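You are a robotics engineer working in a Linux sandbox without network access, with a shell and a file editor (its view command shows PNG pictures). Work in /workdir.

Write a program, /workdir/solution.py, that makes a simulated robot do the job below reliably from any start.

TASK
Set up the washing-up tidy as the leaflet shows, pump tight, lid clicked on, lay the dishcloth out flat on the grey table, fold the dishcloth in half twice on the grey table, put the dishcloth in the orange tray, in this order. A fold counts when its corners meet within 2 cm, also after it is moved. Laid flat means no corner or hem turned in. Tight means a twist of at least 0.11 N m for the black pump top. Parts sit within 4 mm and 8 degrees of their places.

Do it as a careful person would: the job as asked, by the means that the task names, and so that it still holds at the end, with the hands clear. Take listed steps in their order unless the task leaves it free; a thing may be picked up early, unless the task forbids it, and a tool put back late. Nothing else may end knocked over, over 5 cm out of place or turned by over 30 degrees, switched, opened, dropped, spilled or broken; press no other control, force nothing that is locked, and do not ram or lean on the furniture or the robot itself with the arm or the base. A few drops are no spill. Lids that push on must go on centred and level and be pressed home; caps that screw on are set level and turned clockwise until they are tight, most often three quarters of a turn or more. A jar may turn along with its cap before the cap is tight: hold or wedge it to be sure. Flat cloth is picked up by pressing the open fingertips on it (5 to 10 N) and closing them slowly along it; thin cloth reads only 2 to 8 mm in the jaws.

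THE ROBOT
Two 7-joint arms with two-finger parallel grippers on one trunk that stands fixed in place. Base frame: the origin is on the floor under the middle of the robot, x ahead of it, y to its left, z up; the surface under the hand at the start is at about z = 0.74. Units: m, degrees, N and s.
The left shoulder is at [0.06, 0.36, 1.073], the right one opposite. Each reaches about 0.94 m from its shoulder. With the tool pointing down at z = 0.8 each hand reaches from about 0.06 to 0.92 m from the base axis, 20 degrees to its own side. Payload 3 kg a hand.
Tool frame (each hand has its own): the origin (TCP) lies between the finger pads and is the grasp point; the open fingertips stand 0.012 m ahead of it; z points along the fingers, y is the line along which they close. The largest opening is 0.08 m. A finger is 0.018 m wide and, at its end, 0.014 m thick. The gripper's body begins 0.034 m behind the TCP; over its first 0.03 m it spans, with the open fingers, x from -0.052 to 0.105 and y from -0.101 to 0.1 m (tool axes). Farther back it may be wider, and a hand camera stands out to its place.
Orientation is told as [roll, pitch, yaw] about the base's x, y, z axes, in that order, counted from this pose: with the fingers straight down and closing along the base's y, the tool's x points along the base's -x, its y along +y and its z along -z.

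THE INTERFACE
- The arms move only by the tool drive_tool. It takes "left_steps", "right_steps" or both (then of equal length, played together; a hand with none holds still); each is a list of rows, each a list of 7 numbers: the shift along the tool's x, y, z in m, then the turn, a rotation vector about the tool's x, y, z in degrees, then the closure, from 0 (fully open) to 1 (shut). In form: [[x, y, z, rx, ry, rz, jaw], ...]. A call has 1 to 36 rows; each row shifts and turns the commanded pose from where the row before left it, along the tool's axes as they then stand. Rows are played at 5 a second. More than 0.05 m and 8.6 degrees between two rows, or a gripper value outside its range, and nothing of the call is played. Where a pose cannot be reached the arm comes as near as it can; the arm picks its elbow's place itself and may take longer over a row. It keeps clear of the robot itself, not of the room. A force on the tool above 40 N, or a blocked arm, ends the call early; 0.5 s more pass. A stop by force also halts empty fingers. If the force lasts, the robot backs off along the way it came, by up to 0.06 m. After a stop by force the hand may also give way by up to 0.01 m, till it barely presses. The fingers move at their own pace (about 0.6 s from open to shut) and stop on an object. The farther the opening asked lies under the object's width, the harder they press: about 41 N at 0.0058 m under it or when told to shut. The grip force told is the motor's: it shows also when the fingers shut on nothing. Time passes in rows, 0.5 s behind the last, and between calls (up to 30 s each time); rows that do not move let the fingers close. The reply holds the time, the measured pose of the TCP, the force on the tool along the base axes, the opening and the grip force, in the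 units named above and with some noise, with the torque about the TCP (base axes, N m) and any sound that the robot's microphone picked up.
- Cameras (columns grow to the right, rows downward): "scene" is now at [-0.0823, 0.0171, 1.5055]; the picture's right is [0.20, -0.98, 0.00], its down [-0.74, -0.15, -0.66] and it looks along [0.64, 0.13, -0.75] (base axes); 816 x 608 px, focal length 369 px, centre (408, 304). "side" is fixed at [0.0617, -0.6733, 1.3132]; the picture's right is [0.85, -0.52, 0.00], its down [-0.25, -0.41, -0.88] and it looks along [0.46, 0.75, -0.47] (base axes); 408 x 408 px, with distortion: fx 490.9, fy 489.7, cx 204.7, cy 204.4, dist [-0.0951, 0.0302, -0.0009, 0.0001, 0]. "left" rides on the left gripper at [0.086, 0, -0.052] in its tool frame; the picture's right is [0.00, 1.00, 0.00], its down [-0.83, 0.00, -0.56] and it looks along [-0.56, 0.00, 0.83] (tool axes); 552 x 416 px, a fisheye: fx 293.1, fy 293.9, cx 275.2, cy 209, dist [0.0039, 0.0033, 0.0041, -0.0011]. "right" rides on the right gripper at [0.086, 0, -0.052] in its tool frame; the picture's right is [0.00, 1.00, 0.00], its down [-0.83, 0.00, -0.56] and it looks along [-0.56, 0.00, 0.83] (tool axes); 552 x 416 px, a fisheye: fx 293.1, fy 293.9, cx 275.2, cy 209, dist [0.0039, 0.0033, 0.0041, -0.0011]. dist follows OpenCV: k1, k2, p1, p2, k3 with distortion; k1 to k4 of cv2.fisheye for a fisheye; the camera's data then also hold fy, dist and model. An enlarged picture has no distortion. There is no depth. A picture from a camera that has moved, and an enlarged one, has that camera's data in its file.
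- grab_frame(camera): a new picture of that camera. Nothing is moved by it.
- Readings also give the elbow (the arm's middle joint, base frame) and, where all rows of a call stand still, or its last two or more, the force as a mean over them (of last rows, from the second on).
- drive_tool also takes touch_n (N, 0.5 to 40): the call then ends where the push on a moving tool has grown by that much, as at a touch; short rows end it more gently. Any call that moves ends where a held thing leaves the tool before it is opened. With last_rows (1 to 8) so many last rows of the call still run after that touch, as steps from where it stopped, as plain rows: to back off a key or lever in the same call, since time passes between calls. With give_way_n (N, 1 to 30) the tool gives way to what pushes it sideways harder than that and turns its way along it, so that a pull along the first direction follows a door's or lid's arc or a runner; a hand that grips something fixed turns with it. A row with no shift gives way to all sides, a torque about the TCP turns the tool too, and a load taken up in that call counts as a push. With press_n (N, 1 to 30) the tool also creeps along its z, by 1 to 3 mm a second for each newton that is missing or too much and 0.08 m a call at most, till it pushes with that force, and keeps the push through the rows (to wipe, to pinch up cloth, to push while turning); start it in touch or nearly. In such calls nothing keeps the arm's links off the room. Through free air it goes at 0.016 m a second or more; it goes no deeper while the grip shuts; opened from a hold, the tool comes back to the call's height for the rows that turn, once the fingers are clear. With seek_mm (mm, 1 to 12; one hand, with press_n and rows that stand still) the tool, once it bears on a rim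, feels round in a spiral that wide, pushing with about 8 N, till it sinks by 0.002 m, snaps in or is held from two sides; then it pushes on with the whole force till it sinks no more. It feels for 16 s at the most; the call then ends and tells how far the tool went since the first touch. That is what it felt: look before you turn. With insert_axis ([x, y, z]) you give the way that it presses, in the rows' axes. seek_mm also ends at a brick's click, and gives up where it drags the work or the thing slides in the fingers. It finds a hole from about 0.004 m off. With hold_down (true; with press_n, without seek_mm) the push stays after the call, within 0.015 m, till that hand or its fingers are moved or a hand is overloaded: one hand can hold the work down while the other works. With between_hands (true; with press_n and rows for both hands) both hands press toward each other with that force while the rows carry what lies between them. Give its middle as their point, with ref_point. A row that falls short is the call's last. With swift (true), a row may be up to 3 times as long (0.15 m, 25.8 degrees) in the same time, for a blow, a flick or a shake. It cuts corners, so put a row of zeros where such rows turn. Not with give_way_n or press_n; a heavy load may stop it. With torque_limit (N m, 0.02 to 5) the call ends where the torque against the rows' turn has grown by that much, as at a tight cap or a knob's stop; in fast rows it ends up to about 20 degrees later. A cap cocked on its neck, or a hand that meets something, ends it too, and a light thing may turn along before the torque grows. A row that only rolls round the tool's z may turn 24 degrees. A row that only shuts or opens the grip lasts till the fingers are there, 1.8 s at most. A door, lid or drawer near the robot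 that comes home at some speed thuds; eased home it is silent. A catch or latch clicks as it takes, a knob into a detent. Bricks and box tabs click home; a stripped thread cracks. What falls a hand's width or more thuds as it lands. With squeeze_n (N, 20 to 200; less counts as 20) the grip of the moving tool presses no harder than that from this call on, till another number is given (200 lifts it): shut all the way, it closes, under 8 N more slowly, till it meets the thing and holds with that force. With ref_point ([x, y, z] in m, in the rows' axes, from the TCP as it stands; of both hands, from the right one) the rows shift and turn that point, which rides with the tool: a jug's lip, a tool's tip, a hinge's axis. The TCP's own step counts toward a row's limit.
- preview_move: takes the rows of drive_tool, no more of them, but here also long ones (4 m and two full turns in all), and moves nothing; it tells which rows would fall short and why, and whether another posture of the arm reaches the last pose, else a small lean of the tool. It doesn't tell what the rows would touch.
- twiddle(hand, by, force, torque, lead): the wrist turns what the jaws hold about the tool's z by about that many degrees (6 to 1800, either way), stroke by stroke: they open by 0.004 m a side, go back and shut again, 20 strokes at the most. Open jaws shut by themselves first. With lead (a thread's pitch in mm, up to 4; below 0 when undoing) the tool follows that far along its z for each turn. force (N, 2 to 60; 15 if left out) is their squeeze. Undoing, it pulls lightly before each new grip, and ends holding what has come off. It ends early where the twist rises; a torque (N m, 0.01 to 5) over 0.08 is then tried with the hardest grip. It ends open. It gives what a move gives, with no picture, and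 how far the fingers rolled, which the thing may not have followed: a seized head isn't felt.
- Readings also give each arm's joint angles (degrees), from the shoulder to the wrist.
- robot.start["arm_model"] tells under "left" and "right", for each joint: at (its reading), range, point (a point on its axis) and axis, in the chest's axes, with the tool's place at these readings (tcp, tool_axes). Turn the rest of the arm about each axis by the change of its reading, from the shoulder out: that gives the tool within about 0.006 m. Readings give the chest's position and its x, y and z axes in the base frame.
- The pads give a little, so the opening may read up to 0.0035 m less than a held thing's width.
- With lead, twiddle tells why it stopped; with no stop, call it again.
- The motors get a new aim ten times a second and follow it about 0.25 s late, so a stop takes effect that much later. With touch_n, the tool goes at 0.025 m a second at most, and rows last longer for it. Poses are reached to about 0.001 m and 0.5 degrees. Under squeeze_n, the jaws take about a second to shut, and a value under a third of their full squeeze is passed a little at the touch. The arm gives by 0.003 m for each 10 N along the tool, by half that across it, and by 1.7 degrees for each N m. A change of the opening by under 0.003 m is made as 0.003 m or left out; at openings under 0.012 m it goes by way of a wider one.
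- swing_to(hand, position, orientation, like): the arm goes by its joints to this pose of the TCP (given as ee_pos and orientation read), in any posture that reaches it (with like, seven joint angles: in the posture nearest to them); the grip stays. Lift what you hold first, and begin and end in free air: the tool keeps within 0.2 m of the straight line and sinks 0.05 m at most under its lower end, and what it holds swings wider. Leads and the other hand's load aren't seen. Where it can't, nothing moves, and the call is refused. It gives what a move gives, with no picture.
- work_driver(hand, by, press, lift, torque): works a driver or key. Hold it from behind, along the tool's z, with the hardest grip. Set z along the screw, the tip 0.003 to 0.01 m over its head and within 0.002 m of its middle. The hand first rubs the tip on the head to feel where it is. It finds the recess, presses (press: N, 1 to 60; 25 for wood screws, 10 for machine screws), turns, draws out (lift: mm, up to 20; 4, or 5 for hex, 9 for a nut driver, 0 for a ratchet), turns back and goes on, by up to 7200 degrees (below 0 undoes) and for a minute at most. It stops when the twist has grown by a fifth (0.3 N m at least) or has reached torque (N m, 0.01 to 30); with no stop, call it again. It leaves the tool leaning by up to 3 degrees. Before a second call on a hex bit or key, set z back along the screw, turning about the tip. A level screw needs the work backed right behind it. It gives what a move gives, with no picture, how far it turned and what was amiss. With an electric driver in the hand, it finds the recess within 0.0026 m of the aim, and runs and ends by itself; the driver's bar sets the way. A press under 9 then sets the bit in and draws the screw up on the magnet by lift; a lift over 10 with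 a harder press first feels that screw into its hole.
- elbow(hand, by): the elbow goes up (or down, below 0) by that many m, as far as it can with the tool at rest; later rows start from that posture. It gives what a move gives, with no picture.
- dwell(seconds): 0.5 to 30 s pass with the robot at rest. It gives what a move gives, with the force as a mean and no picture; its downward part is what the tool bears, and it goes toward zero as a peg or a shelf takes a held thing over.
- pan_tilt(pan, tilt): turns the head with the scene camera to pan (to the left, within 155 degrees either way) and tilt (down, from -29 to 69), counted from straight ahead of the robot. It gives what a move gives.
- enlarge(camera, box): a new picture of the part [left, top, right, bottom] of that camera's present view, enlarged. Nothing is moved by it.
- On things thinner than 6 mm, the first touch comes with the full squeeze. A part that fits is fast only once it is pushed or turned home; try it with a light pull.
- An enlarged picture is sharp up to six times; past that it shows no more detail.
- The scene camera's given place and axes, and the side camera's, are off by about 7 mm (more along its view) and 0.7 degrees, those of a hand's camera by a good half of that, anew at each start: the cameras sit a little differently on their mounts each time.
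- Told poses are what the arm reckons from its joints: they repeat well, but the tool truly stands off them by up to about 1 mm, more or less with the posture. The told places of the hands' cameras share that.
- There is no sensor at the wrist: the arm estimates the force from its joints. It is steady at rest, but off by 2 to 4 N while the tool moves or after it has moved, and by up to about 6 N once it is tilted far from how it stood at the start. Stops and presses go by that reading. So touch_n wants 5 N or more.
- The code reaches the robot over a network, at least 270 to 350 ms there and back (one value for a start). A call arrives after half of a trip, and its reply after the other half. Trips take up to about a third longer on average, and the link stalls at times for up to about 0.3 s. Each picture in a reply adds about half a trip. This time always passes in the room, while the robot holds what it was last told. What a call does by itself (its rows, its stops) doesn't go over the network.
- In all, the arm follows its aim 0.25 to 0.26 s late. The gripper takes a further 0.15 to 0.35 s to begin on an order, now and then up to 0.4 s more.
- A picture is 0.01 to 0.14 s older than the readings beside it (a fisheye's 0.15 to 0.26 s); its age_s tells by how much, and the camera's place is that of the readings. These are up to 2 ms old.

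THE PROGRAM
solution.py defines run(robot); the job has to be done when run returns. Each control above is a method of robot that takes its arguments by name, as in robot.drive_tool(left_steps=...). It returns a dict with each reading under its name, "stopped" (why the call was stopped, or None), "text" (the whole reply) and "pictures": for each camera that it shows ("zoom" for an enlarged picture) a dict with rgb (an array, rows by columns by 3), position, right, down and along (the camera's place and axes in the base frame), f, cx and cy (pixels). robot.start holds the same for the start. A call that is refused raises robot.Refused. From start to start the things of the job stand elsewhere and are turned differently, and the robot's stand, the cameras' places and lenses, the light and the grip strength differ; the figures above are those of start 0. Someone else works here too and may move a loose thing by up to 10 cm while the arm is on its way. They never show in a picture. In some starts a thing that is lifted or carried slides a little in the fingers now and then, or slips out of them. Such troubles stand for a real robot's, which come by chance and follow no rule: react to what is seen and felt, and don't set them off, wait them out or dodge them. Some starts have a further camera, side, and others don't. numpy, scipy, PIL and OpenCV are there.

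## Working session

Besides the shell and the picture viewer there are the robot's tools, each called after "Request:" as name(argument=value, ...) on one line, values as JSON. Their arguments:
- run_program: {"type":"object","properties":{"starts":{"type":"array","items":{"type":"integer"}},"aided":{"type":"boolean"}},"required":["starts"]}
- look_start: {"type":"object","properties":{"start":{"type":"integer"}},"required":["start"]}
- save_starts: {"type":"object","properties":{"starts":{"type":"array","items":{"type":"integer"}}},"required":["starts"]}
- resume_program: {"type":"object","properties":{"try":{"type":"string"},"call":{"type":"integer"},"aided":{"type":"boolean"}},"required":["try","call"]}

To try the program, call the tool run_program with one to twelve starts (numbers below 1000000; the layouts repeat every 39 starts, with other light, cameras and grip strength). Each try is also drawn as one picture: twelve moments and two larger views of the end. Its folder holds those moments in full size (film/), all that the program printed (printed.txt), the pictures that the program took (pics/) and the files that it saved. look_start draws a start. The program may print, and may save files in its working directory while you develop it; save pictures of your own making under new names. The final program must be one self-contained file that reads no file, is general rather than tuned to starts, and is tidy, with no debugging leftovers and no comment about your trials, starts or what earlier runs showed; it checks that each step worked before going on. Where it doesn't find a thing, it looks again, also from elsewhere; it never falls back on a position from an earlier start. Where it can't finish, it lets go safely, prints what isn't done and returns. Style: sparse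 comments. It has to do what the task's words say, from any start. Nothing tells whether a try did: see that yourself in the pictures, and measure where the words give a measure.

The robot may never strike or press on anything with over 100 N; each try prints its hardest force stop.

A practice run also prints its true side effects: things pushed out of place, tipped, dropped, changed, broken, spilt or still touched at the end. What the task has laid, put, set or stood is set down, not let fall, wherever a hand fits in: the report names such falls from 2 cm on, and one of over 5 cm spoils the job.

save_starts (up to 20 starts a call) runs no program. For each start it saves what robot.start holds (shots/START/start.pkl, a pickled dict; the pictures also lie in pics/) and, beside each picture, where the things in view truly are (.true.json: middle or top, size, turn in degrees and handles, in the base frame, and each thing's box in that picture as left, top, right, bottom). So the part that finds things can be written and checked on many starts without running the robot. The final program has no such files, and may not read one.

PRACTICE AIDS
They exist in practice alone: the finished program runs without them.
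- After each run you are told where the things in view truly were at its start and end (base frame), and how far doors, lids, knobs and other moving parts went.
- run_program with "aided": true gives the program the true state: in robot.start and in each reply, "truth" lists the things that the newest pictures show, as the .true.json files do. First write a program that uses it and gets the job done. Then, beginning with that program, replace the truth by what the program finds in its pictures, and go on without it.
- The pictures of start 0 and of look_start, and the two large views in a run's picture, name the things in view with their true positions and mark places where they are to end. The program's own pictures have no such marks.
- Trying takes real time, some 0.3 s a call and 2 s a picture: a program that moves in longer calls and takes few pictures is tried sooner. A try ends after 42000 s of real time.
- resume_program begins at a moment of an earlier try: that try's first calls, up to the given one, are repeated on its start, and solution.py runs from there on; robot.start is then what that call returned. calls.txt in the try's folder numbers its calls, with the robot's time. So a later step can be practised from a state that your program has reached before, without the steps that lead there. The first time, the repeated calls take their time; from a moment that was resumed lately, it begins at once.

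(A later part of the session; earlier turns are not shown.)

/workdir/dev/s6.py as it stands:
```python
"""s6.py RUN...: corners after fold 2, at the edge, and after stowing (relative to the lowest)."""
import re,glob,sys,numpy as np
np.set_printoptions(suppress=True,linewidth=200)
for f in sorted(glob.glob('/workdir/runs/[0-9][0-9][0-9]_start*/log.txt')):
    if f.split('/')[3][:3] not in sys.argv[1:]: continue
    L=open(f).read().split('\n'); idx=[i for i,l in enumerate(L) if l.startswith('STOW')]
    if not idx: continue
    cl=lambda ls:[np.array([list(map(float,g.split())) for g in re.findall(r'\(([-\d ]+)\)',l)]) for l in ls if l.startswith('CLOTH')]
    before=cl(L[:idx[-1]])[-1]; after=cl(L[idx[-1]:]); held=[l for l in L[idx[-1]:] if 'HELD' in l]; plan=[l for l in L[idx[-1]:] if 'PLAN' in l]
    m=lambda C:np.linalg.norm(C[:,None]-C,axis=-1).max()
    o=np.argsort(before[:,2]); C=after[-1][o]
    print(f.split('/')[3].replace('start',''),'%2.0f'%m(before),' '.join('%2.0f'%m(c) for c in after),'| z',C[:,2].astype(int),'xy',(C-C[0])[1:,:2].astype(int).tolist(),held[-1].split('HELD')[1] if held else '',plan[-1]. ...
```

```bash
cd /workdir; cat src/f_tidy.py; cd dev; python3 s2.py 046; python3 s6.py 046
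```

```text
# ---------------------------------------------------------------- setting up the tidy

YAWS = np.arange(-180, 180, 10.0)
RISE = 0.12
# The widths by which a lying part can be held, and where along it.
WAISTS = {'bottle': {0.05: (0.012, 0.04, 0.066), 0.026: (0.092,)}, 'pump': {0.034: (COLLAR,)}, 'brush': {0.032: (0.05,), 0.047: (0.022,)},
          'tin': {0.044: (0.01, 0.038, 0.065)}}
PROBES = np.array(sorted((0.0013 * (i * heading(0) + j * heading(60)) for i, j in lattice(range(-4, 5), range(-4, 5))), key=lambda p: norm(p * (1, 1.3, 0))))[1:31]


def holder_of(name):
    return STACKED[name][0] if name in STACKED else 'base'


def tool_on(pose, grip):
    return Pose(on(pose, grip.pos), pose.axes @ grip.axes)


def glares(name, pose):
    """The shine on a lying tin hides its outline from close by."""
    return name == 'tin' and lies(pose)


def opening(name, pose, width):
    return width + (0.034 if glares(name, pose) else 0.02)


def grip_yaws(name, pose):
    if lies(pose):
        level = bearing(np.cross(UP, pose.axes[:, 2]) @ pose.axes) + 90
        return level, level + 180
    return YAWS[np.abs(wrap(YAWS, 180)) <= 40] if name == 'pump' else YAWS


class Tidy:
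    """The left hand sets up the tidy. A grip is the tool's pose in the frame of the part."""

    def __init__(self, body, room, eyes):
        self.body, self.room, self.eyes, self.hand = body, room, eyes, body.left
        self.origin, self.failures, self.random = None, 0, np.random.default_rng(0)

    def work(self):
        for name in PARTS:
            self.insist(self.fit, name)
            if name == 'pump':
                self.insist(self.screw_down)
        self.insist(self.click_lid)

    def insist(self, step, *arguments):
        for self.failures in range(8):
            try:
                return step(*arguments)
            except Trouble as trouble:
                log('TROUBLE', trouble)  #DEV
                self.withdraw()
                if self.failures == 7:
                    raise trouble
                self.eyes.survey()

    def withdraw(self):
        """Sets down what is held where it came from, lets go and lifts the hand."""
        hand = self.hand
        if self.origin:
            hand.set_gap(0)
        if self.origin and hand.gap > 0.003:
            hand.move(at_height(hand.pos, max(hand.pos[2], TABLE + 0.17)))
            hand.swing([self.origin], self.room.solids())
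            self.lower(self.origin.pos, 0.01)
        self.let_go()
        hand.move(at_height(hand.pos, max(hand.pos[2], TABLE + 0.2)), step=0.02)

    def reach(self, pos, axes=None):
        if self.hand.move(pos, axes, touch_n=8)['stopped']:
            raise Trouble('something is in the way')

    def lower(self, pos, slowly):
        """Goes down till the held part bears; gives how far above `pos` that is."""
        if not self.hand.move(pos + slowly * UP, touch_n=8)['stopped']:
            self.hand.move(pos - 0.006 * UP, touch_n=6, step=0.005)
        log('   short by %.4f' % (self.hand.pos[2] - pos[2]))  #DEV
        return self.hand.pos[2] - pos[2]

    def feel_in(self, pos, rim):
        """Tries places round `pos`, lifting in between so as to drag nothing, till the part goes into its seat."""
        hand = self.hand
        level = hand.pos[2]
        for offset in PROBES @ spin(bearing(hand.axes[:, 1]) * UP - 90 * UP).T:
            stops = [at_height(hand.aim.pos, level + 0.0025)] + [at_height(pos + offset, level + z) for z in (0.0025, 0.0025, 0, -0.0025, -0.005, -0.007)]
            self.body.play({hand: [(stop, hand.aim.axes, hand.jaw) for stop in stops]}, touch_n=6)
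            if hand.pos[2] < level - min(0.4 * rim, 0.004):
                return self.lower(pos + offset, min(hand.pos[2] - pos[2], 0.004))
        return level - pos[2]

    def let_go(self):
        """Opens a little; at the height of the pump, wide enough to clear its spout."""
        hand = self.hand
        hand.move(hand.pos + 0.0005 * UP)
        hand.set_gap(OPEN if hand.pos[2] > TABLE + 0.1 else min(hand.gap + 0.011, OPEN))
        self.origin, hand.load = None, np.zeros((0, 4))

    def picks(self, name, grips, width):
        pose = self.room.things[name]
        options = [(*tool_on(pose, grip), self.random.uniform(0, self.failures), grip) for grip in grips]
        return self.hand.stations(options, self.room.solids(name), opening(name, pose, width), RISE, 0.0015, near=solids_of(name, pose))

    def puts(self, name, grip):
        room, holder, seat = self.room, holder_of(name), self.room.seat(name)
        options = [(*tool_on(upright(seat, yaw), grip), 0, grip) for yaw in YAWS]
        gap, rise = (OPEN, 0.09) if name == 'pump' else (PARTS[name].width + 0.008, TABLE + 0.12 - seat[2])
        return self.hand.stations(options, room.solids(name, holder), gap, rise, 0.0015, near=solids_of(holder, room.things[holder]))

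    def free_spots(self):
        return lattice(self.room.front + np.arange(0.09, 0.33, 0.035), self.room.wall - np.arange(0.13, 0.5, 0.04), [TABLE])

    def stands(self, name, grip):
        solids, spots = self.room.solids(name), self.free_spots()
        spaces = clearance(solids[1:], balls(spots + 0.02 * UP, ROUND[name][0][0])[:, None])
        options = [(*tool_on(upright(spot, yaw), grip), crowding(space / 4), grip) for spot, space in zip(spots, spaces) if space > 0.015 for yaw in YAWS[::3]]
        return self.hand.stations(options, solids, PARTS[name].width + 0.012, RISE, keep=150)

    def plan(self, name):
        """How awkward the best grip is that also serves to put the part down, and its stations."""
        pose, part, best = self.room.things[name], PARTS[name], (99, None)
        for rank, lean in enumerate((45, 55, 35, 65, 75) if lies(pose) else (0, 10, 20, 30, 40, 50, 60)):
            for pitch, height in lattice(list({lean, -lean}), part.grips):
                extra = rank + 30 * (height - part.grips[0])
                if extra + 0.5 > best[0]:
                    continue
                if name in ('dish', 'lid', 'pump') and not lies(pose):
                    height += 0.009 * np.sin(np.radians(lean)) + 0.004 * (name == 'pump')
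                picks = self.picks(name, [Pose(height * UP, tool_axes(yaw, pitch)) for yaw in grip_yaws(name, pose)], part.width)
                puts = picks and (self.stands if lies(pose) and name != 'pump' else self.puts)(name, picks[0].tag)
                if puts and extra + picks[0].cost + puts[0].cost < best[0]:
                    best = extra + picks[0].cost + puts[0].cost, picks
                    log('PLAN', name, round(best[0], 1), pitch, round(height, 4), 'room %.4f %.4f' % (picks[0].room, puts[0].room))  #DEV
        return best

    def pick(self, name, stations, width):
        hand, room, pose = self.hand, self.room, self.room.things[name]
        if not stations:
            raise Trouble(f'the {name} cannot be reached')
        hand.set_gap(opening(name, pose, width))
        station = hand.swing(stations, room.solids())
        self.reach(station.pos + 0.07 * UP)
        if not glares(name, pose):
            pose = self.eyes.confirm(name, pose, turn=10 * (name == 'pump' or lies(pose)))
        grip = station.tag
        pos, axes = tool_on(pose, grip)
        hand.move(pos + 0.06 * UP, axes)
        self.reach(pos)
        hand.set_gap(0)
        log('   gap', hand.gap)  #DEV
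        if abs(hand.gap + 0.0013 - width) > 0.0035:
            raise Trouble(f'the grip on the {name} has missed')
        self.origin = station._replace(pos=pos, axes=axes, above=pos + RISE * UP)
        hand.load = spheres_of(name, Pose(-grip.pos @ grip.axes, grip.axes.T))
        del room.things[name]
        room.lifted.add(name)
        if hand.move(pos + RISE * UP, step=0.02)['stopped'] or hand.gap < width - 0.008:
            raise Trouble(f'the {name} has slipped')
        return grip

    def carry(self, name, stations, level=None):
        width = self.hand.gap
        station = self.hand.swing(stations, self.room.solids(), level)
        if self.hand.gap < 0.75 * width:
            raise Trouble(f'the {name} has slipped')
        return station

    def set_down(self, name, stations):
        station = self.carry(name, stations)
        log('PLAN set down', station.pos, round(station.cost, 1))  #DEV
        self.lower(station.pos, 0.012)
        self.let_go()
        self.hand.move(at_height(self.hand.pos, station.above[2]))
        self.eyes.survey()

    def fit(self, name):
        hand, room, part = self.hand, self.room, PARTS[name]
        if norm(room.things[name].pos - room.seat(name)) < 0.004:
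            return room.fitted.append(name)
        if lies(room.things[name]) and self.plan(name)[0] > 8 + 3 * self.failures:
            self.lay_free(name)
        if lies(room.things[name]) and name != 'pump':
            self.set_down(name, self.stands(name, self.pick(name, self.plan(name)[1], part.width)))
            if lies(room.things[name]):
                raise Trouble(f'the {name} does not stand')
        grip = self.pick(name, self.plan(name)[1], part.width)
        station = self.carry(name, self.puts(name, grip), None if name == 'pump' else 12)
        seat = self.find_seat(name)
        pos, room.offered, self.body.heard = seat + grip.pos, name, ''
        hand.move(at_height(pos, hand.aim.pos[2]))
        short = self.lower(pos, part.rim + 0.006)
        if 0.55 * part.rim < short < part.rim + 0.008:
            short = self.feel_in(pos, part.rim)
        # A pump that stays cocked on the neck comes level under the grips that screw it down.
        if not -0.0045 < short < (part.rim + 0.005 if name == 'pump' else 0.55 * part.rim):
            raise Trouble(f'the {name} does not go into its place')
        if name in ('pump', 'lid'):
            hand.press(*((8, 5) if name == 'pump' else (21, 10)))
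        self.let_go()
        room.things[name] = upright(at_height(hand.pos, seat[2]), bearing((hand.axes @ grip.axes.T)[:, 0]))
        hand.move(at_height(hand.pos, station.above[2]))
        self.eyes.confirm(name, room.things[name], 0.004, 15 * (name == 'pump'), 0.6)
        room.fitted.append(name)

    def find_seat(self, name):
        """Looks past the held part; where that hides too much, the holder stays where it was last seen."""
        room, holder, sights = self.room, holder_of(name), [self.eyes.look(wide=True)]
        with suppress(Trouble):
            known = room.things[holder]
            seen = self.eyes.confirm(holder, known, turn=5 * (holder == 'base'), sights=sights)
            if name != 'pump' or norm(seen.pos - known.pos) > 0.005:
                room.place(holder, seen)
        if holder != 'base':
            return room.seat(name)
        well, fit = settle(name + ' well', sights, upright(at_height(room.seat(name), TABLE)), 0.002)
        told(name + ' well', well, fit, upright(at_height(room.seat(name), TABLE)))  #DEV
        return well.pos + WELL_FLOOR * UP if fit > 0.35 else room.seat(name)

    def lay_free(self, name):
        """A lying part that cannot be taken as needed is taken in any other way and laid down in the open."""
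        hand, room, part, pose = self.hand, self.room, PARTS[name], self.room.things[name]
        tops = heading(bearing(UP @ pose.axes) + np.arange(-30, 31, 15))
        holds = {width: [Pose(z * UP + 0.004 * top, tool_axes(bearing(top) + flip, pitch)) for z in heights for top in tops for flip in (0, 180)
                         for pitch in range(-120, 121, 15)] for width, heights in WAISTS[name].items()}
        if name == 'pump':
            sides = [(side, axis) for side in tops for axis in (UP, -UP)]
            holds[0.04] = [Pose(0.07 * UP + 0.0165 * side + shift * np.cross(side, UP), np.c_[np.cross(side, axis), axis, -side])
                           for side, axis in sides for shift in (0, 0.005, -0.005)]
            holds[0.006] = [Pose(z * UP + 0.003 * side, spin(pitch * np.cross(side, UP)) @ np.c_[axis, np.cross(axis, side), -side])
                            for side, axis in sides for z in (0.03, 0.015) for pitch in (0, 17, -17, 35)]
        choices = [(self.picks(name, [g for g in grips if (pose.axes @ g.axes)[2, 2] < -0.75], width), width) for width, grips in holds.items()]
        stations, width = min(choices, key=lambda c: c[0][0].cost + 2 * (c[1] < 0.01) if c[0] else 99)
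        grip = self.pick(name, stations, width)
        solids = room.solids()[1:]
        places = [lying(spot, yaw, np.sign(pose.axes[2, 1]), False) if name == 'pump' else toppled(name, spot, yaw)
                  for spot in self.free_spots() for yaw in YAWS[::3]]
        again = [(*tool_on(place, Pose(part.grips[0] * UP, tool_axes(yaw, pitch))), 0, place) for place in places
                 if clearance(solids, spheres_of(name, place)) > 0.015 for yaw in grip_yaws(name, place) for pitch in (45, -45)]
        again = hand.stations(again, room.solids(), part.width + 0.02, RISE, 0.0015, keep=150)
        options = [(*tool_on(s.tag, grip), s.cost + crowding(clearance(solids, spheres_of(name, s.tag)) / 4), grip) for s in again]
        log('PLAN relay', width)  #DEV
        self.set_down(name, hand.stations(options, solids, width + 0.015, RISE))

    def plan_strokes(self):
        """Stations at the pump from which the hand can turn it clockwise by a quarter turn."""
        hand, room = self.hand, self.room
        pos = room.things['pump'].pos + 0.065 * UP
        solids, best = room.solids('pump', 'bottle'), (99, None)
        turns = spin(np.r_[0:-91:-10][:, None] * UP)[:, None]
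        for rank, pitch in enumerate((0, 15, -15, 30, -30)):
            stations = best[0] > rank + 1 and hand.stations([(pos, tool_axes(yaw, pitch), 0, None) for yaw in YAWS], solids, OPEN, 0.07)
            if not stations:
                continue
            axes = turns @ np.array([s.axes for s in stations])
            q, fine = hand.chain.follow(np.array([s.q for s in stations]), np.broadcast_to(pos, axes.shape[:-1]), axes)
            space = np.minimum(clearance(solids, carried(np.vstack([PALM, finger_spheres(OPEN)]), pos, axes)), clearance(solids, hand.chain.spheres(q)) / 2).min(0)
            cost = (np.array([s.cost for s in stations]) + rank + crowding(space) + 99 * ((space < 0.002) | ~fine.all(0))
                    + np.maximum(15 - hand.chain.leeway(q).min(0), 0) / 5 + np.maximum(45 - q[..., 3].min(0), 0) / 10)
            if cost.min() < best[0]:
                best = cost.min(), [stations[i] for i in np.argsort(cost) if cost[i] < 99]
                log('PLAN strokes', round(best[0], 1), pitch, round(bearing(-best[1][0].axes[:, 0])))  #DEV
        if not best[1]:
            raise Trouble('there is no room to turn the pump')
        return best[1]

    def stroke(self, station, most, force=0, parts=1):
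        """Grips the collar clear of the spout and turns it clockwise by up to `most`; gives the angle and the mean twist."""
        hand, pump = self.hand, self.room.things['pump']
        grip, notch = at_height(pump.pos, station.pos[2]), 2.5
        knuckles = balls(lattice([-0.009, 0, 0.009], [-0.029, 0.029], [-0.012, -0.018, -0.024]), 0.004)
        fingers = np.vstack([finger_spheres(gap) for gap in (0.034, 0.046, 0.058)] + [knuckles, PALM])
        free = clearance(solids_of('pump', pump)[-1:], carried(fingers, grip, spin(np.arange(0, 360, notch)[:, None] * UP) @ station.axes)) > 0.001
        late = lambda turned: next((n for n in range(36) if free[turned - n]), 99)
        most = max(round(most / notch), 1)
        if late(0) > 36:
            raise Trouble('the spout is in the way')
        turn = notch * max(range(1, min(36 - late(0), most) + 1), key=lambda n: 1.01 * n - late(n) * (n < most))
        way = hand.path(grip + 0.012 * UP, spin(-notch * late(0) * UP) @ station.axes, turn=8.4)
        self.body.play({hand: way + hand.path(grip, start=way[-1])})
        hand.set_gap(0)
        if not 0.03 < hand.gap < 0.0345:
            raise Trouble('the grip on the pump has missed')
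        rest, twists = hand.force[2], []
        for _ in range(3 if force > 15 else force > 0):
            if hand.force[2] - rest < force - 2:
                hand.move(hand.aim.pos - GIVE * (force - hand.force[2] + rest) * UP, count=2)
        for _ in range(parts):
            if hand.move(axes=spin(-turn / parts * UP) @ hand.aim.axes, turn=8.4)['stopped']:
                raise Trouble('the pump jams')
            twists.append(hand.torque[2])
        log('   stroke late %.0f turn %.0f force %.0f twist %.2f z %.4f' % (notch * late(0), turn, hand.force[2], np.mean(twists), hand.pos[2]))  #DEV
        self.room.things['pump'] = Pose(pump.pos, spin(-turn * UP) @ pump.axes)
        self.body.play({hand: [(grip, hand.aim.axes, 1), (grip, hand.aim.axes, 0)]})
        return turn, np.mean(twists)

    def find_pump(self, station, screwed=0.0):
        """Looks at the pump on the bottle; gives how far its spout is anticlockwise of where the leaflet shows it."""
        room, sights = self.room, []
        self.hand.move(station.above)
        for turn in (-80, 0):
            self.hand.move(station.above, spin(turn * UP) @ station.axes, turn=8.4)
            sights.append(self.eyes.look(wide=True))
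        known = room.things['pump']
        seen = self.eyes.confirm('pump', Pose(known.pos - screwed * UP, known.axes), 0.005, 60, sights=sights)
        pump = Pose(known.pos if norm(seen.pos[:2] - known.pos[:2]) < 0.004 else seen.pos + screwed * UP, seen.axes)
        room.things['base'] = self.eyes.confirm('base', room.things['base'], turn=8, share=0.5, sights=sights)
        room.things.update(pump=pump, bottle=upright(at_height(pump.pos, TABLE + WELL_FLOOR)))
        return wrap(bearing(pump.axes[:, 0]) - bearing(room.things['base'].axes[:, 0]) + 90)

    def screw_down(self):
        """Pressed into its well, the bottle holds against the twist; unpressed, it turns along till the spout points right."""
        self.hand.set_gap(OPEN)
        station = self.hand.swing(self.plan_strokes(), self.room.solids())
        self.find_pump(station)
        turned = 0
        while turned < 700:
            turned += self.stroke(station, 90, 10 if turned < 500 else 22)[0]
        for force in (30, 31, 32):
            twist = self.stroke(station, 45, force, 6)[1] - self.stroke(station, 45, 0, 6)[1]
            log('   twist %.2f' % twist)  #DEV
            if twist > 0.12:
                break
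        for _ in range(4):
            rest = self.find_pump(station, 0.004)
            log('   spout off %.0f' % rest)  #DEV
            if abs(rest) < 5:
                break
            rest = rest % 360 - 14 * (rest % 360 > 40)
            while rest > 1.5:
                rest -= self.stroke(station, rest)[0]

    def click_lid(self):
        hand, room = self.hand, self.room
        for force in (30, 35):
            if 'snap' in self.body.heard:
                return
            hand.set_gap(0.012)
            options = [(room.things['lid'].pos + 0.029 * UP, tool_axes(yaw, pitch), abs(pitch) / 10, None) for yaw in YAWS for pitch in (0, 15, -15, 30, -30)]
            station = hand.swing(hand.stations(options, room.solids('lid', 'tin'), 0.012, 0.07), room.solids())
            lid = self.eyes.confirm('lid', room.things['lid'], share=0.6)
            self.lower(lid.pos + 0.029 * UP, 0.01)
            hand.press(force, 12)
            hand.move(station.above)
046_start234 F1 L[ 3 -1 3] R[4 0 5] t25,25 | F2 [0 0 3] t25,25 max 5
046_start237 F1 L[ 2 -3 3] R[-1 4 2] t25,25 | F2 [ 7 -4 4] t25,25 max 10
046_start239 F1 L[ 0 -1 3] R[-1 -4 4] t25,25 | F2 [0 2 4] t25,25 max 6
046_start240 F1 L[-8 0 5] R[-5 2 0] t25,25 | F2 [12 -3 4] t25,25 max 18
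046_start242 F1 L[-2 0 6] R[0 5 1] t25,25 | F2 [-6 0 6] t25,25 max 15
046_start245 F1 L[ 1 -1 2] R[ 0 -1 5] t25,25 | F2 [0 4 4] t25,25 max 8
046_start249 F1 L[ 5 -3 0] R[-3 -2 3] t25,25 | F2 [0 0 6] t25,25 max 10
046_start251 F1 L[-2 -2 4] R[ 2 -1 3] t25,25 | F2 [ 0 -2 2] t25,25 max 6
046_start252 F1 L[-5 3 0] R[-4 -1 6] t25,25 | F2 [-6 3 2] t25,25 max 11
046_234  5 10  8 | z [ 5  8 10 11] xy [[-2, -1], [-2, -1], [-3, -5]]  [0.0046]  right 1.4 -43.168
046_237 10 10  9  6 | z [ 5  7  9 11] xy [[1, -1], [0, 4], [1, 2]]  [0.004]  right 1.3 -27.420
046_239  6  8  8 | z [ 5  9 10 11] xy [[2, 3], [-1, -1], [0, -5]]  [0.0043]  right 1.4 -19.372
046_240 18 19 16 | z [ 5  7 11 14] xy [[5, -4], [8, 11], [-1, 2]]  [0.004]  right 1.3 -29.557
046_242 15 16 16 | z [ 9 10 12 18] xy [[-2, -1], [-2, -4], [-5, -12]]  [0.0042]  right 1.4 -39.952
046_245  8  9  9 | z [ 5 10 10 11] xy [[2, 1], [-4, 0], [-5, -4]]  [0.0042]  right 1.5 -41.228
046_249 10 13  9 | z [ 5  7  8 13] xy [[2, 1], [-3, -1], [-3, -3]]  [0.0052]  right 1.5 -36.739
046_251  6 10 10 | z [ 5  6 10 10] xy [[-1, 1], [1, -1], [-5, -7]]  [0.0055]  right 1.8 -43.041
046_252 11 12 12 17 | z [ 5 10 10 10] xy [[-3, -14], [5, 1], [1, -6]]  [0.0037]  right 1.3 -27.806
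```

```bash
cd /workdir; sed -n 1,259p src/d_parts.py; sed -n 292,390p src/d_parts.py
```

```text
# ---------------------------------------------------------------- seeing the parts

def hoop(radius, z, x=0.0, count=24):
    return radius * heading(np.arange(count) * 360 / count) + (x, 0, z)


def frame(length, width, z, count=40):
    square = hoop(1, 0, count=count)
    return square / np.abs(square).max(-1, keepdims=True) * (length / 2, width / 2, 0) + z * UP


def edge(bright, dark, weight=1.0):
    return [('contrast', bright, weight / 2), ('contrast', dark, -weight / 2)]


def rim(radius, z):
    return edge(hoop(radius, z, count=36), np.vstack([hoop(radius - 0.003, z), hoop(radius + 0.003, z)]), 1.5)


SIDES = (90, -90)


def flank(radius, low, high, angles=(145, 180, 215)):
    """Points on the upper side of a lying cylinder."""
    return np.array([radius * heading(a) + z * UP for a in angles for z in np.linspace(low, high, 7)])


def tin_section(grown):
    return np.vstack([flank(0.022 + grown, 0.005, 0.07, SIDES), lattice([0], np.linspace(-0.017, 0.017, 4), [-grown, 0.075 + grown])])


# How each thing looks: (map, points in the thing's frame, weight).
LOOKS = {
    'base': [('wood', frame(0.206, 0.07, 0.022), 0.5), ('wood', frame(0.236, 0.1, 0.01), -0.3),
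             *edge(*(np.vstack([hoop(r + side, 0.022, x) for x, r in WELLS.values()]) for side in (0.0013, -0.0013)))],
    'bottle': [('red', hoop(0.019, 0.076), 0.5), ('dark', hoop(0.006, 0.0993), 0.3), *edge(hoop(0.0117, 0.0993), hoop(0.009, 0.0993))],
    'dish': [('cream', hoop(0.0265, 0.028), 0.3), ('wood', hoop(0.032, 0.028), -0.1), *rim(0.0265, 0.028)],
    'tin': [('cream', hoop(0.012, 0.075), -0.3), ('dark', hoop(0.012, 0.075), 0.2), *rim(0.0205, 0.075)],
    'lid': [('wood', hoop(0.02, 0.017), 0.7), ('wood', hoop(0.028, 0.012), -0.5), ('dark', hoop(0.008, 0.017), -0.5),
            *edge(hoop(0.0212, 0.017), hoop(0.0238, 0.017))],
    'brush': [('wood', np.vstack([hoop(0.019, 0.03), hoop(0.012, 0.058)]), 0.5), ('wood', hoop(0.031, 0.02), -0.3), ('red', hoop(0.012, 0.058), -0.5),
              *edge(hoop(0.0148, 0.058), hoop(0.0172, 0.058), 0.4)],
    'block': [('wood', frame(0.043, 0.043, 0.056), 0.7), ('wood', frame(0.064, 0.064, 0.04), -0.4), ('dark', hoop(0.0015, 0.056), 0.3),
              *edge(frame(0.0454, 0.0454, 0.056), frame(0.0506, 0.0506, 0.056))],
    'pump head': [('black', np.vstack([hoop(0.012, 0.054, count=8), hoop(0.012, 0.063, count=8), hoop(0.005, 0.086, count=6)]), 0.6),
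                  ('black', lattice([0.016, 0.023, 0.03], [0], [0.086]), 0.15)],
    'tray': [('wood', frame(0.18, 0.23, 0.022), 1), ('wood', frame(0.21, 0.26, 0.012), -0.5), *edge(frame(0.187, 0.237, 0.022, 80), frame(0.193, 0.243, 0.022, 80), 0.5)],
    'lying bottle': [('red', np.vstack([flank(0.025, 0.004, 0.076), flank(0.012, 0.09, 0.096)[::3]]), 0.6), ('red', flank(0.032, 0.004, 0.074, SIDES), -0.2),
                     ('red', flank(0.02, 0.09, 0.1, SIDES), -0.15)],
    'lying brush': [('wood', np.vstack([flank(0.022, 0.003, 0.03, (130, 180, 230)), flank(0.014, 0.042, 0.06)]), 0.6), ('red', flank(0.02, 0.003, 0.06), -0.4),
                    ('wood', np.vstack([flank(0.023, 0.04, 0.06, SIDES), flank(0.03, 0.003, 0.03, SIDES)]), -0.4)],
    'lying tin': [('wood', flank(0.022, 0.005, 0.07), -0.5), ('dark', flank(0.022, 0.005, 0.07), -0.3), *edge(tin_section(-0.003), tin_section(0.003), 0.8),
                  ('sharp', tin_section(0), 0.4), ('sharp', tin_section(0.007), -0.3)]}
LOOKS['pump'] = LOOKS['pump head'] + [('contrast', lattice([0], [0], np.linspace(0.003, 0.035, 8)), 0.25)]
LOOKS.update({name + ' well': edge(hoop(r + 0.0013, 0.022, count=48), hoop(r - 0.0013, 0.022, count=48)) for name, (_, r) in WELLS.items()})
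# Cylinders whose outlines show: (foot, axis, radius, length, weight), with a negative weight for a bright one.
SHAPES = {'pump head': [((0, 0, 0.0503), UP, 0.0166, 0.0157, 0.5), ((0, 0, 0.081), UP, 0.0094, 0.0085, 0.35), ((0.008, 0, 0.0862), heading(0), 0.004, 0.0255, 0.45)]}
SHAPES['pump'] = SHAPES['pump head'] + [((0, 0, 0), UP, 0.003, 0.045, -0.4)]
# Turned parts as (height, radius), and the maps that tell their skylines: (map, distance outside the skyline, weight).
PROFILES = {'bottle': [(0, 0.025), (0.072, 0.025), (0.082, 0.021), (0.087, 0.0128), (0.0993, 0.0128)], 'tin': [(0, 0.022), (0.075, 0.022)],
            'brush': [(0, 0.0235), (0.022, 0.0213), (0.0225, 0.0227), (0.032, 0.0227), (0.038, 0.011), (0.05, 0.016), (0.058, 0.016), (0.064, 0.009)]}
SKYLINES = {'brush': [('wood', -0.001, 0.5), ('wood', 0.002, -0.5), ('sharp', 0, 0.2)], 'lying bottle': [('red', -0.002, 0.5), ('red', 0.002, -0.5), ('sharp', 0, 0.2)],
            'lying tin': [('contrast', -0.0015, 0.4), ('contrast', 0.002, -0.4), ('sharp', 0, 0.5), ('sharp', 0.004, -0.3)]}
SKYLINES['lying brush'] = SKYLINES['brush']
YAW_STEPS = {'base': np.arange(0, 360, 4.0), 'block': np.arange(0, 90, 10.0), 'tray': np.arange(0, 180, 5.0)}
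LEAST_FIT = {'base': 0.6, 'bottle': 0.9, 'dish': 0.6, 'tin': 0.6, 'lid': 0.6, 'block': 0.6, 'brush': 0.78, 'pump': 0.95, 'tray': 0.7,
             'pump head': 0.66, 'lying bottle': 0.76, 'lying brush': 0.84, 'lying tin': 0.55}


def outline(eye, foot, axis, radius, low, high):
    """Points round a cylinder as it shows from `eye`, for many poses at once."""
    height = ((eye - foot) * axis).sum(-1, keepdims=True)
    near = eye - foot - height * axis
    graze = np.arccos(np.minimum(radius / norm(near), 1))[:, None]
    arc, line = np.linspace(-0.8, 0.8, int(2 + 500 * radius)), np.linspace(low, high, int(3 + 200 * (high - low)))[1:-1]
    ends = [np.where(facing, np.pi + (np.pi - graze) * arc, graze * arc) for facing in (height < low, height > high)]
    angles = np.hstack(ends + [side * graze * np.ones_like(line) for side in (1, -1)])[..., None]
    along = vec(np.full_like(arc, low), np.full_like(arc, high), line, line)[:, None]
    near, axis = unit(near)[:, None], axis[:, None]
    return foot[:, None] + along * axis + radius * (np.cos(angles) * near + np.sin(angles) * np.cross(axis, near))


def skyline(profile, eye, grown):
    """Where sight lines from `eye` graze a turned part that has grown by so much; all in the part's frame."""
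    z, radius = np.transpose(profile) + [[0], [grown]]
    z[[0, -1]] += -grown, grown
    z = np.sort(z)
    points = np.vstack([hoop(np.interp(height, z, radius), height, count=60) for height in np.union1d(z, np.linspace(z[0], z[-1], 20))])
    rays = points[:, None] + np.linspace(-0.05, 0.05, 40)[:, None] * unit(points - eye)[:, None]
    return points[(norm(rays[..., :2]) > np.interp(rays[..., 2], z, radius, 0, 0) - 0.0002).all(1)]


def shades(rgb):
    return np.log(cv2.GaussianBlur(rgb, (0, 0), 0.7) + 4)


def table_shade(view):
    """The shade of the pixels that have the commonest tint."""
    samples = view.sample(ground_grid(vec(0.58, 0.22, TABLE), 0.14, 0.007), shades(view.rgb)).reshape(-1, 3)
    tints = samples - samples[:, 1:2]
    alike = norm(tints[:, None] - tints) < 0.03
    return np.median(samples[alike[alike.sum(1).argmax()]], 0)


class Sight(View):
    """A picture turned into maps of what its pixels look like; `grey` is the table's shade."""

    def __init__(self, picture, holder, mount, grey):
        super().__init__(picture, holder, mount)
        shade = shades(self.rgb) - grey
        red, _, blue = np.moveaxis(cv2.GaussianBlur(shade - shade[..., 1:2], (0, 0), 1), -1, 0)
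        light, pixels = shade.mean(-1), self.focal[0] / (self.pos[2] - TABLE - 0.02)
        ramp = lambda value, low, high: np.clip((value - low) / (high - low), 0, 1).astype(np.float32)
        smooth = cv2.GaussianBlur(light, (0, 0), 0.0006 * pixels)
        around = np.minimum(cv2.morphologyEx(smooth, cv2.MORPH_CLOSE, np.ones((int(0.075 * pixels),) * 2, np.uint8)), 0)
        self.maps = {'light': light.astype(np.float32), 'wood': ramp(red - blue, 0.17, 0.32), 'red': ramp(red, 0.255, 0.335), 'dark': ramp(-light, 0.4, 0.8),
                     'cream': ramp(red - blue, 0.04, 0.12), 'black': ramp(around - light, 0.3, 0.7) * ramp(np.hypot(red, blue), 0.25, 0.12),
                     'sharp': np.tanh(np.hypot(*np.gradient(smooth)) * 0.001 * pixels / 0.06).astype(np.float32),
                     'contrast': np.tanh((smooth - cv2.GaussianBlur(light, (0, 0), 0.003 * pixels)) / 0.1).astype(np.float32)}

    def match(self, name, pos, axes):
        """How well the thing would fit at each of these poses."""
        eye = (self.pos - pos[0]) @ axes[0]
        looks = LOOKS[name] + [(kind, skyline(PROFILES[name.split()[-1]], eye, grown), weight) for kind, grown, weight in SKYLINES.get(name, ())]
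        looks = [(kind, points @ np.swapaxes(axes, -1, -2) + pos[:, None], weight) for kind, points, weight in looks]
        for foot, axis, radius, length, weight in SHAPES.get(name, ()):
            looks += edge(*(outline(self.pos, pos + axes @ foot, axes @ axis, radius + d, -d, length + d) for d in (0.0012, -0.0012)), weight)
        return sum(weight * self.sample(points, self.maps[kind]).mean(-1) for kind, points, weight in looks)


def scan(name, sights, centre, half, turns, taken=(), lift=0.0, slack=0.006):
    """Free poses on a grid that fit better than those round them, the best first; each picture may be off by `slack`."""
    step = 0.002
    grid, planes, totals = ground_grid(centre, half, step), {}, []
    barred = -9.0 * (clearance(taken, balls(grid.reshape(-1, 3) + 0.005 * UP)[:, None]) < 0.008).reshape(grid.shape[:2])
    size = 2 * int(max(norm(points).max() for _, points, _ in LOOKS[name]) / step) + 5
    for axes in turns:
        kernels = {}
        for kind, points, weight in LOOKS[name]:
            for x, y, z in points @ axes.T:
                kernel = kernels.setdefault((kind, round((z + lift) / 0.004) * 0.004), np.zeros((size, size), np.float32))
                kernel[size // 2 - round(x / step), size // 2 - round(y / step)] += weight / len(points)
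        total = barred
        for n, sight in enumerate(sights):
            fit = 0
            for (kind, z), kernel in kernels.items():
                if (n, kind, z) not in planes:
                    planes[n, kind, z] = sight.sample(ground_grid(centre + z * UP, half + size // 2 * step, step), sight.maps[kind])
                fit = fit + cv2.matchTemplate(planes[n, kind, z], kernel, cv2.TM_CCORR)
            total = total + cv2.dilate(fit, disc(round(slack / step))) + 0.05 * fit
        totals.append(total.astype(np.float32))
    best, turn = np.max(totals, 0), np.argmax(totals, 0)
    peaks = sorted(zip(*np.nonzero(best == ndimage.maximum_filter(best, 21))), key=lambda peak: -best[peak])
    return [Pose(grid[peak] + lift * UP, turns[turn[peak]]) for peak in peaks[:6]]


def settle(name, sights, pose, reach, turn=0.0):
    """The pose nearby that fits best, and how well it fits."""
    random, pivot = np.random.default_rng(0), COLLAR * UP * (name == 'pump') + 0.04 * UP * (name != 'pump' and lies(pose))
    name = guise(name, pose)
    spread, count = vec(reach, reach, turn), 500 if turn else 250
    tries = spread * random.uniform(-1, 1, (6 * count, 3))
    for _ in range(9):
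        axes = spin(tries[:, 2:] * UP) @ pose.axes
        pos = on(pose, pivot) + tries * (1, 1, 0) - axes @ pivot
        fit = np.mean([sight.match(name, pos, axes) for sight in sights], 0)
        best, spread = tries[np.argsort(-fit)[:10]], spread * 0.6
        tries = np.vstack([best, np.repeat(best, count // 10, 0) + spread * random.normal(0, 0.25, (count, 3))])
    return Pose(pos[fit.argmax()], axes[fit.argmax()]), fit.max()


def lies(pose):
    return pose.axes[2, 2] < 0.7


def guise(name, pose):
    """The entry of LOOKS that suits the pose."""
    if name == 'pump':
        return name if lies(pose) else 'pump head'
    return 'lying ' + name if lies(pose) else name


def middle_of(name, pose):
    return on(pose, ROUND[name][-1][-1] / 2 * UP)


def toppled(name, middle, yaw):
    """A round part on its side, with its top toward `yaw`."""
    return Pose(at_height(middle, TABLE + ROUND[name][0][0]) - ROUND[name][-1][-1] / 2 * heading(yaw), spin(yaw * UP) @ spin([0, 90, 0]))


def lying(collar, yaw, side, tipped):
    """A pump with its head toward `yaw` and its spout to one side; it rests on its collar or has tipped onto its head."""
    tilt, roll, height = (107.3, 78, 0.0188) if tipped else (90, 66, 0.017)
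    axes = spin(yaw * UP) @ spin([0, tilt, 0]) @ spin(side * roll * UP)
    return Pose(at_height(collar, TABLE + height) - COLLAR * axes[:, 2], axes)


def light_steps(sight, start, across, along):
    """Places on a line over the table top, and how the light rises there on most lines beside it."""
    places = start + np.arange(0, 0.3, 0.0005)[:, None] * across
    light = np.median(sight.sample(places[:, None] + np.linspace(0, 1, 60)[:, None] * along, sight.maps['light']), 1)
    return places, ndimage.gaussian_filter1d(light, 2, order=1)


class Eyes:
    """Finds things with the left hand's camera."""

    def __init__(self, body, room):
        self.body, self.room, self.hand = body, room, body.left
        self.mount, self.grey = np.zeros(6), None

    def look(self, wide=False):
        reply = self.body.call('grab_frame', camera='left') if wide else self.body.call('enlarge', camera='left', box=[110, 0, 440, 295])
        picture = reply['pictures']['left' if wide else 'zoom']
        if self.grey is None:
            self.grey = table_shade(View(picture))
        return Sight(picture, self.hand.axes, self.mount, self.grey)

    def visit(self, target, distance, leans=(0, 10, 20), yaws=np.arange(-180, 180, 15.0)):
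        solids = self.room.solids()
        self.hand.other.park(solids)
        self.hand.swing(self.hand.stations(viewpoints(target, distance, leans, yaws), solids, self.hand.gap, 0.0), solids)
        return self.look()

    def explore(self):
        """Finds the table and all that is on it, and how the camera sits on its mount."""
        room = self.room
        first = self.visit(vec(0.48, 0.3, TABLE), 0.5, yaws=(0, -15, 15))
        self.find_edges(first)
        self.survey(calibrate=True)
        first.correct(self.mount)
        self.find_edges(first)
        self.find_tray()
        self.find_cloth(vec(room.front + 0.26, room.wall - 0.5, TABLE))

    def find_edges(self, sight):
        places, rise = light_steps(sight, vec(0.2, 0.05, TABLE), heading(0), vec(0, 0.45, 0))
        steps = np.flatnonzero((rise > 0.035) & (rise == ndimage.maximum_filter1d(rise, 21)))
        if not len(steps):
            raise Trouble('the front edge of the table is not in view')
        self.room.front = places[steps[-1], 0]
        places, rise = light_steps(sight, vec(self.room.front + 0.02, 0.45, TABLE), heading(90), vec(0.25, 0, 0))
        self.room.wall = places[rise.argmin(), 1] + 0.01
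        log('edges %.4f %.4f' % (self.room.front, self.room.wall))  #DEV

    def find_tray(self):
        room = self.room
        places = [vec(room.front + x, room.wall - y, TABLE) for x, y in ((0.24, 0.72), (0.42, 0.76), (0.2, 0.6))]
        places.insert(0, room.things['tray'].pos if 'tray' in room.things else places[0])
        for centre, yaw in zip(places, (-45, 0, -30, -60)):
            sight = self.visit(centre, 0.5, (0, 10, 20, 30, 40, 50), yaw + np.array([0, 15, -15, 30, -30]))
            pose, fit = settle('tray', [sight], scan('tray', [sight], centre, 0.2, spin(YAW_STEPS['tray'][:, None] * UP), slack=0.002)[0], 0.006, 4)
            told('tray', pose, fit)  #DEV
            if fit > LEAST_FIT['tray']:
                room.things['tray'] = pose
                return pose
        raise Trouble('the tray is not in view')

            lost, calibrate = self.find_parts(sights, lost, centre), False
            if not lost:
                return self.find_mouth(sights)
        raise Trouble('cannot find the ' + ', '.join(lost))

    def find_mouth(self, sights):
        """Looks closer at a lying tin, and tells its dark mouth from its bottom."""
        tin = self.room.things['tin']
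        if lies(tin):
            with suppress(Trouble):
                sights = sights + [self.visit(middle_of('tin', tin), 0.35)]
            tin = settle('tin', sights, tin, 0.01, 40)[0]
            told('tin', tin, 9)  #DEV
            middle, yaws = middle_of('tin', tin), bearing(tin.axes[:, 2]) + np.array([0, 180])
            facing = lambda sight, yaw: unit(sight.pos - middle - 0.0375 * heading(yaw)) @ heading(yaw)
            with suppress(Trouble):
                sights = sights + [self.visit(middle, 0.3, (45, 35, 25, 15), lattice(yaws, (0, 20, -20, 40, -40)).sum(1))]
            sight, yaw = max(((sight, yaw) for sight in sights for yaw in yaws), key=lambda view: facing(*view))
            light = sight.sample(on(toppled('tin', middle, yaw), hoop(0.006, 0.075))[None], sight.maps['light']).mean()
            log('   mouth light %.2f at %.0f facing %.2f' % (light, yaw, facing(sight, yaw)))  #DEV
            self.room.things['tin'] = toppled('tin', middle, yaw + 180 * (light > -0.8))

    def find_parts(self, sights, names, centre):
        """Searches round `centre`; gives the names of the things that do not show."""
        room, lost = self.room, []
        taken = [half_space(vec(room.front, 0, 0), AHEAD), half_space(vec(0, room.wall, 0), -LEFT)]
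        taken += [solid for name, pose in room.things.items() if name not in names + room.fitted for solid in solids_of(name, pose)]
        for name in names:
            found = [settle(name, sights, guess, 0.008 + 0.004 * lies(guess), {'base': 4, 'block': 10, 'pump': 20}.get(name, 15 * lies(guess)))
                     for guess in self.guesses(name, sights, centre, taken)]
            hidden = [bool(room.fitted) if name == 'base' else name != 'pump' and pose.pos[2] > TABLE + 0.003 and not lies(pose) for pose, _ in found]
            fits = [fit / LEAST_FIT[guise(name, pose)] / (0.65 if partly else 1) for (pose, fit), partly in zip(found, hidden)]
            if name in room.lifted or name == 'base': log('   guesses', [(guise(name, p), round(f, 2)) for p, f in found][:9])  #DEV
            pose, fit = found[np.argmax(fits)][0], max(fits)
            told(name, pose, fit)  #DEV
            if fit > 1 or name not in room.things:
                room.place(name, pose)
            if fit > 0.8:
                taken += solids_of(name, pose)
            if fit <= 1:
                lost.append(name)
        return lost

    def guesses(self, name, sights, centre, taken):
        """Rough poses of a thing: where it stands or lies free, and in or on its seat."""
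        room = self.room
        taken = taken + ([] if name == 'base' else [half_space((room.leaflet_foot() + 0.02) * AHEAD, -AHEAD)])
        if name == 'pump':
            turns = [lying(centre, yaw, side, False).axes for yaw in range(0, 360, 15) for side in (1, -1)]
            rough = scan(name, sights, centre, 0.31, turns, taken, 0.017, 0.004)[0]
            poses = [lying(on(rough, COLLAR * UP), bearing(rough.axes[:, 2]), side, tipped) for side in (1, -1) for tipped in (False, True)]
            poses += [upright(room.things['block'].pos + 0.006 * UP, yaw) for yaw in range(0, 360, 40)]
        elif name == 'base' and room.fitted:
            known = room.things[name]
            poses = [known] + scan(name, sights, known.pos, 0.12, spin(np.arange(-40, 41, 4)[:, None] * UP) @ known.axes, taken)[:1]
        else:
            poses = scan(name, sights, centre, 0.29, spin(YAW_STEPS.get(name, np.zeros(1))[:, None] * UP), taken)[:2]
        if name == room.offered:
            poses += [upright(room.seat(name) + high * UP, yaw) for high in (0, PARTS[name].rim) for yaw in range(0, 360, 40 if name == 'pump' else 360)]
        if name in room.lifted and 'lying ' + name in LOOKS:
            turns = [toppled(name, centre, yaw).axes for yaw in range(0, 180 if name == 'tin' else 360, 15)]
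            rough = scan('lying ' + name, sights, centre, 0.31, turns, taken + [cluster(room.cloth)], ROUND[name][0][0], 0.004)
            ways = [(pose, 0) for pose in rough] if name == 'tin' else [(rough[0], 0), (rough[0], 180)]
            poses += [toppled(name, middle_of(name, pose), bearing(pose.axes[:, 2]) + turn) for pose, turn in ways]
        return poses

    def calibrate(self, sights):
        """The mount for which all pictures agree on where the rims are."""
        things = self.room.things
        rims = {**{name + ' well': (upright(on(things['base'], (x, 0, 0))), 0.022) for name, (x, _) in WELLS.items()},
                **{name: (things[name], ROUND[name][-1][-1]) for name in ('bottle', 'dish', 'tin', 'lid')}}
        heights = np.array([TABLE + top for _, top in rims.values()])
        found = [[settle(name, [sight], pose, 0.012) for name, (pose, _) in rims.items()] for sight in sights]
        pixels = [sight.project(np.array([at_height(pose.pos, z) for (pose, _), z in zip(row, heights)])) for sight, row in zip(sights, found)]
        trust = np.array([[fit > LEAST_FIT.get(name, 0.4) for name, (_, fit) in zip(rims, row)] for row in found])[..., None] + 1e-6

        def misfit(mount):
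            for sight in sights:
                sight.correct(mount)
            places = np.array([sight.on_plane(p, heights)[:, :2] for sight, p in zip(sights, pixels)])
            spacing = (norm(places[:, 0] - places[:, 2]) - WELLS['tin'][0] + WELLS['bottle'][0]) * trust[:, 0, 0] * trust[:, 2, 0]
            return vec((trust * (places - (trust * places).sum(0) / trust.sum(0))).ravel() / 0.0004, spacing / 0.0002, mount / usual)

        usual = np.repeat([0.004, 0.4], 3)
        self.mount = least_squares(misfit, np.zeros(6), x_scale=usual, loss='soft_l1').x
        log('mount', self.mount * np.repeat([1000, 1], 3), 'rms %.2f' % np.sqrt(np.mean(misfit(self.mount) ** 2)), 'trusted', trust.sum().round())  #DEV
        for sight in sights:
            sight.correct(self.mount)

    def confirm(self, name, pose, reach=0.012, turn=0.0, share=1.0, sights=None):
        """The thing's pose, if it is about where it is expected."""
        found, fit = settle(name, sights or [self.look(wide=True)], pose, reach, turn)
        told(name, found, fit, pose)  #DEV
        if fit < share * LEAST_FIT[guise(name, pose)] or norm(found.pos - pose.pos) > 2 * reach:
            raise Trouble(f'the {name} is not where it was')
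        return found
```

```bash
cd /workdir; cat dev/lg.sh; echo; f=runs/046_start246/log.txt; awk '/PLAN pump/{p=1} p' $f | sed -E 's/ T\[[^]]*\]//g' | cut -c1-190 | head -40
```

```text
#!/bin/bash
cat "$@" | sed -e "s/'T', \[[^]]*\], //g" -e 's/{.*}//' -e "s/[(),']//g" | cut -c1-${W:-200}

PLAN pump 3.9 -55.0 0.062 room 0.0032 0.0250
  #51 t140.9 drive[1]  L[0.673,0.3068,1.1246] o[0.0,12.1,-120.1] F[-1.2,1.4,0.9] g0.0539  
  #52 t144.2 swing  L[0.532,0.0519,0.8779] o[0.2,52.4,-58.4] F[1.8,0.2,0.2] g0.0539  
  #53 t147.1 drive[2] {'touch_n': 8} L[0.532,0.0522,0.8277] o[0.0,52.4,-58.6] F[1.2,-2.1,2.2] g0.0539  
  #54 t-1.0 grab_ {'camera': 'left'}   
   SEEN pump fit 1.91 at [0.5018 0.1033 0.776 ] yaw -59 moved [0.5 0.7] err [-0.4  0. ] true yaw -31 tilt 107 foot 0.727
  #55 t149.2 drive[1]  L[0.5321,0.0521,0.8176] o[0.1,52.3,-59.3] F[-0.2,0.0,1.7] g0.0539  
  #56 t152.4 drive[2] {'touch_n': 8} L[0.5319,0.0524,0.7577] o[0.1,52.3,-59.3] F[1.0,-0.3,1.3] g0.0539  
  #57 t154.6 drive[1]  L[0.5319,0.0524,0.7578] o[0.1,52.3,-59.3] F[0.9,-0.5,1.5] g0.0331  
   gap 0.0331
  #58 t156.9 drive[6]  L[0.5316,0.0527,0.8774] o[0.1,52.2,-59.4] F[0.7,-1.3,-0.6] g0.0000 STOP:row 6 (left hand): the held thing left the tool 
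TROUBLE the pump has slipped
  #59 t158.0 drive[1]  L[0.5317,0.0526,0.8771] o[0.1,52.3,-59.3] F[0.8,-1.4,-0.4] g0.0000  {'heard': 'thud, thud'}
  #60 t159.0 drive[1]  L[0.5317,0.0526,0.8771] o[0.1,52.2,-59.3] F[0.7,-1.2,-0.6] g0.0000  
  #61 t160.7 drive[1]  L[0.5317,0.0526,0.8771] o[0.1,52.3,-59.3] F[0.8,-1.3,-0.7] g0.0800  
  #62 t162.5 drive[4]  L[0.5319,0.0521,0.9403] o[0.1,52.1,-59.4] F[0.8,-0.7,-2.4] g0.0800  
  #63 t165.0 swing  L[0.7214,0.331,1.1599] o[-0.1,22.1,30.1] F[-0.7,1.7,-0.6] g0.0800  
  #64 t-1.0 enlar {'camera': 'left', 'box': [110, 0, 440, 295]}   {'1.20 times; it has an f, cx and cy of its own': ''}
  #65 t168.4 swing  L[0.6623,0.2613,1.1218] o[0.1,7.2,80.1] F[2.0,1.2,2.2] g0.0800  
  #66 t-1.0 enlar {'camera': 'left', 'box': [110, 0, 440, 295]}   {'1.20 times; it has an f, cx and cy of its own': ''}
  #67 t174.7 swing  L[0.6729,0.307,1.1243] o[0.1,12.0,-119.9] F[1.5,1.5,0.0] g0.0800  
  #68 t-1.0 enlar {'camera': 'left', 'box': [110, 0, 440, 295]}   {'1.20 times; it has an f, cx and cy of its own': ''}
   guesses [('base', np.float32(0.99)), ('base', np.float32(0.99))]
   SEEN base fit 2.54 at [0.8529 0.3258 0.74  ] yaw -102 err [-0.1  1.8] true yaw -102 tilt 0 foot 0.740
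   SEEN dish fit 1.86 at [0.6038 0.4384 0.74  ] yaw 0 err [-0.2  1.4] true yaw -142 tilt 0 foot 0.740
   SEEN tin fit 1.94 at [0.6946 0.2782 0.74  ] yaw 0 err [-0.4  0.2] true yaw 84 tilt 0 foot 0.740
   SEEN lid fit 2.06 at [0.6997 0.4185 0.74  ] yaw 0 err [-0.3  0.5] true yaw 18 tilt 0 foot 0.740
   SEEN block fit 2.04 at [0.5607 0.2425 0.74  ] yaw 73 err [-0.3  0.5] true yaw -108 tilt 0 foot 0.740
   SEEN brush fit 1.28 at [0.5117 0.3403 0.74  ] yaw 0 err [-0.3  1.3] true yaw 118 tilt 0 foot 0.740
   guesses [('pump', np.float32(0.64)), ('pump', np.float32(0.6)), ('pump', np.float32(0.64)), ('pump', np.float32(0.65)), ('pump head', np.float32(0.09)), ('pump head', np.float32(0.11)), (
   SEEN pump fit 0.69 at [0.467 0.241 0.776] yaw -114 err [ 107.4 -187.5] true yaw -33 tilt 108 foot -0.013
  #69 t187.9 swing  L[0.6852,0.0929,1.1596] o[0.1,21.9,-74.8] F[0.0,-0.5,0.5] g0.0800  
  #70 t-1.0 enlar {'camera': 'left', 'box': [110, 0, 440, 295]}   {'1.20 times; it has an f, cx and cy of its own': ''}
  #71 t191.7 swing  L[0.6303,0.1407,1.1223] o[-0.3,7.1,15.1] F[2.1,-1.2,0.0] g0.0800  
  #72 t-1.0 enlar {'camera': 'left', 'box': [110, 0, 440, 295]}   {'1.20 times; it has an f, cx and cy of its own': ''}
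  #73 t195.5 swing  L[0.6687,0.1576,1.1246] o[-0.1,12.1,-80.0] F[-1.4,-0.1,1.7] g0.0800  
  #74 t-1.0 enlar {'camera': 'left', 'box': [110, 0, 440, 295]}   {'1.20 times; it has an f, cx and cy of its own': ''}
   guesses [('pump', np.float32(0.63)), ('pump', np.float32(0.64)), ('pump', np.float32(0.59)), ('pump', np.float32(0.61)), ('pump head', np.float32(0.18)), ('pump head', np.float32(0.12)), 
   SEEN pump fit 0.67 at [ 0.9198 -0.0651  0.776 ] yaw -46 err [ 620.2 -483. ] true yaw -33 tilt 108 foot -0.013
  #75 t204.9 swing  L[0.7086,0.3242,1.159] o[0.1,22.0,-50.1] F[-1.2,0.5,1.9] g0.0800  
```

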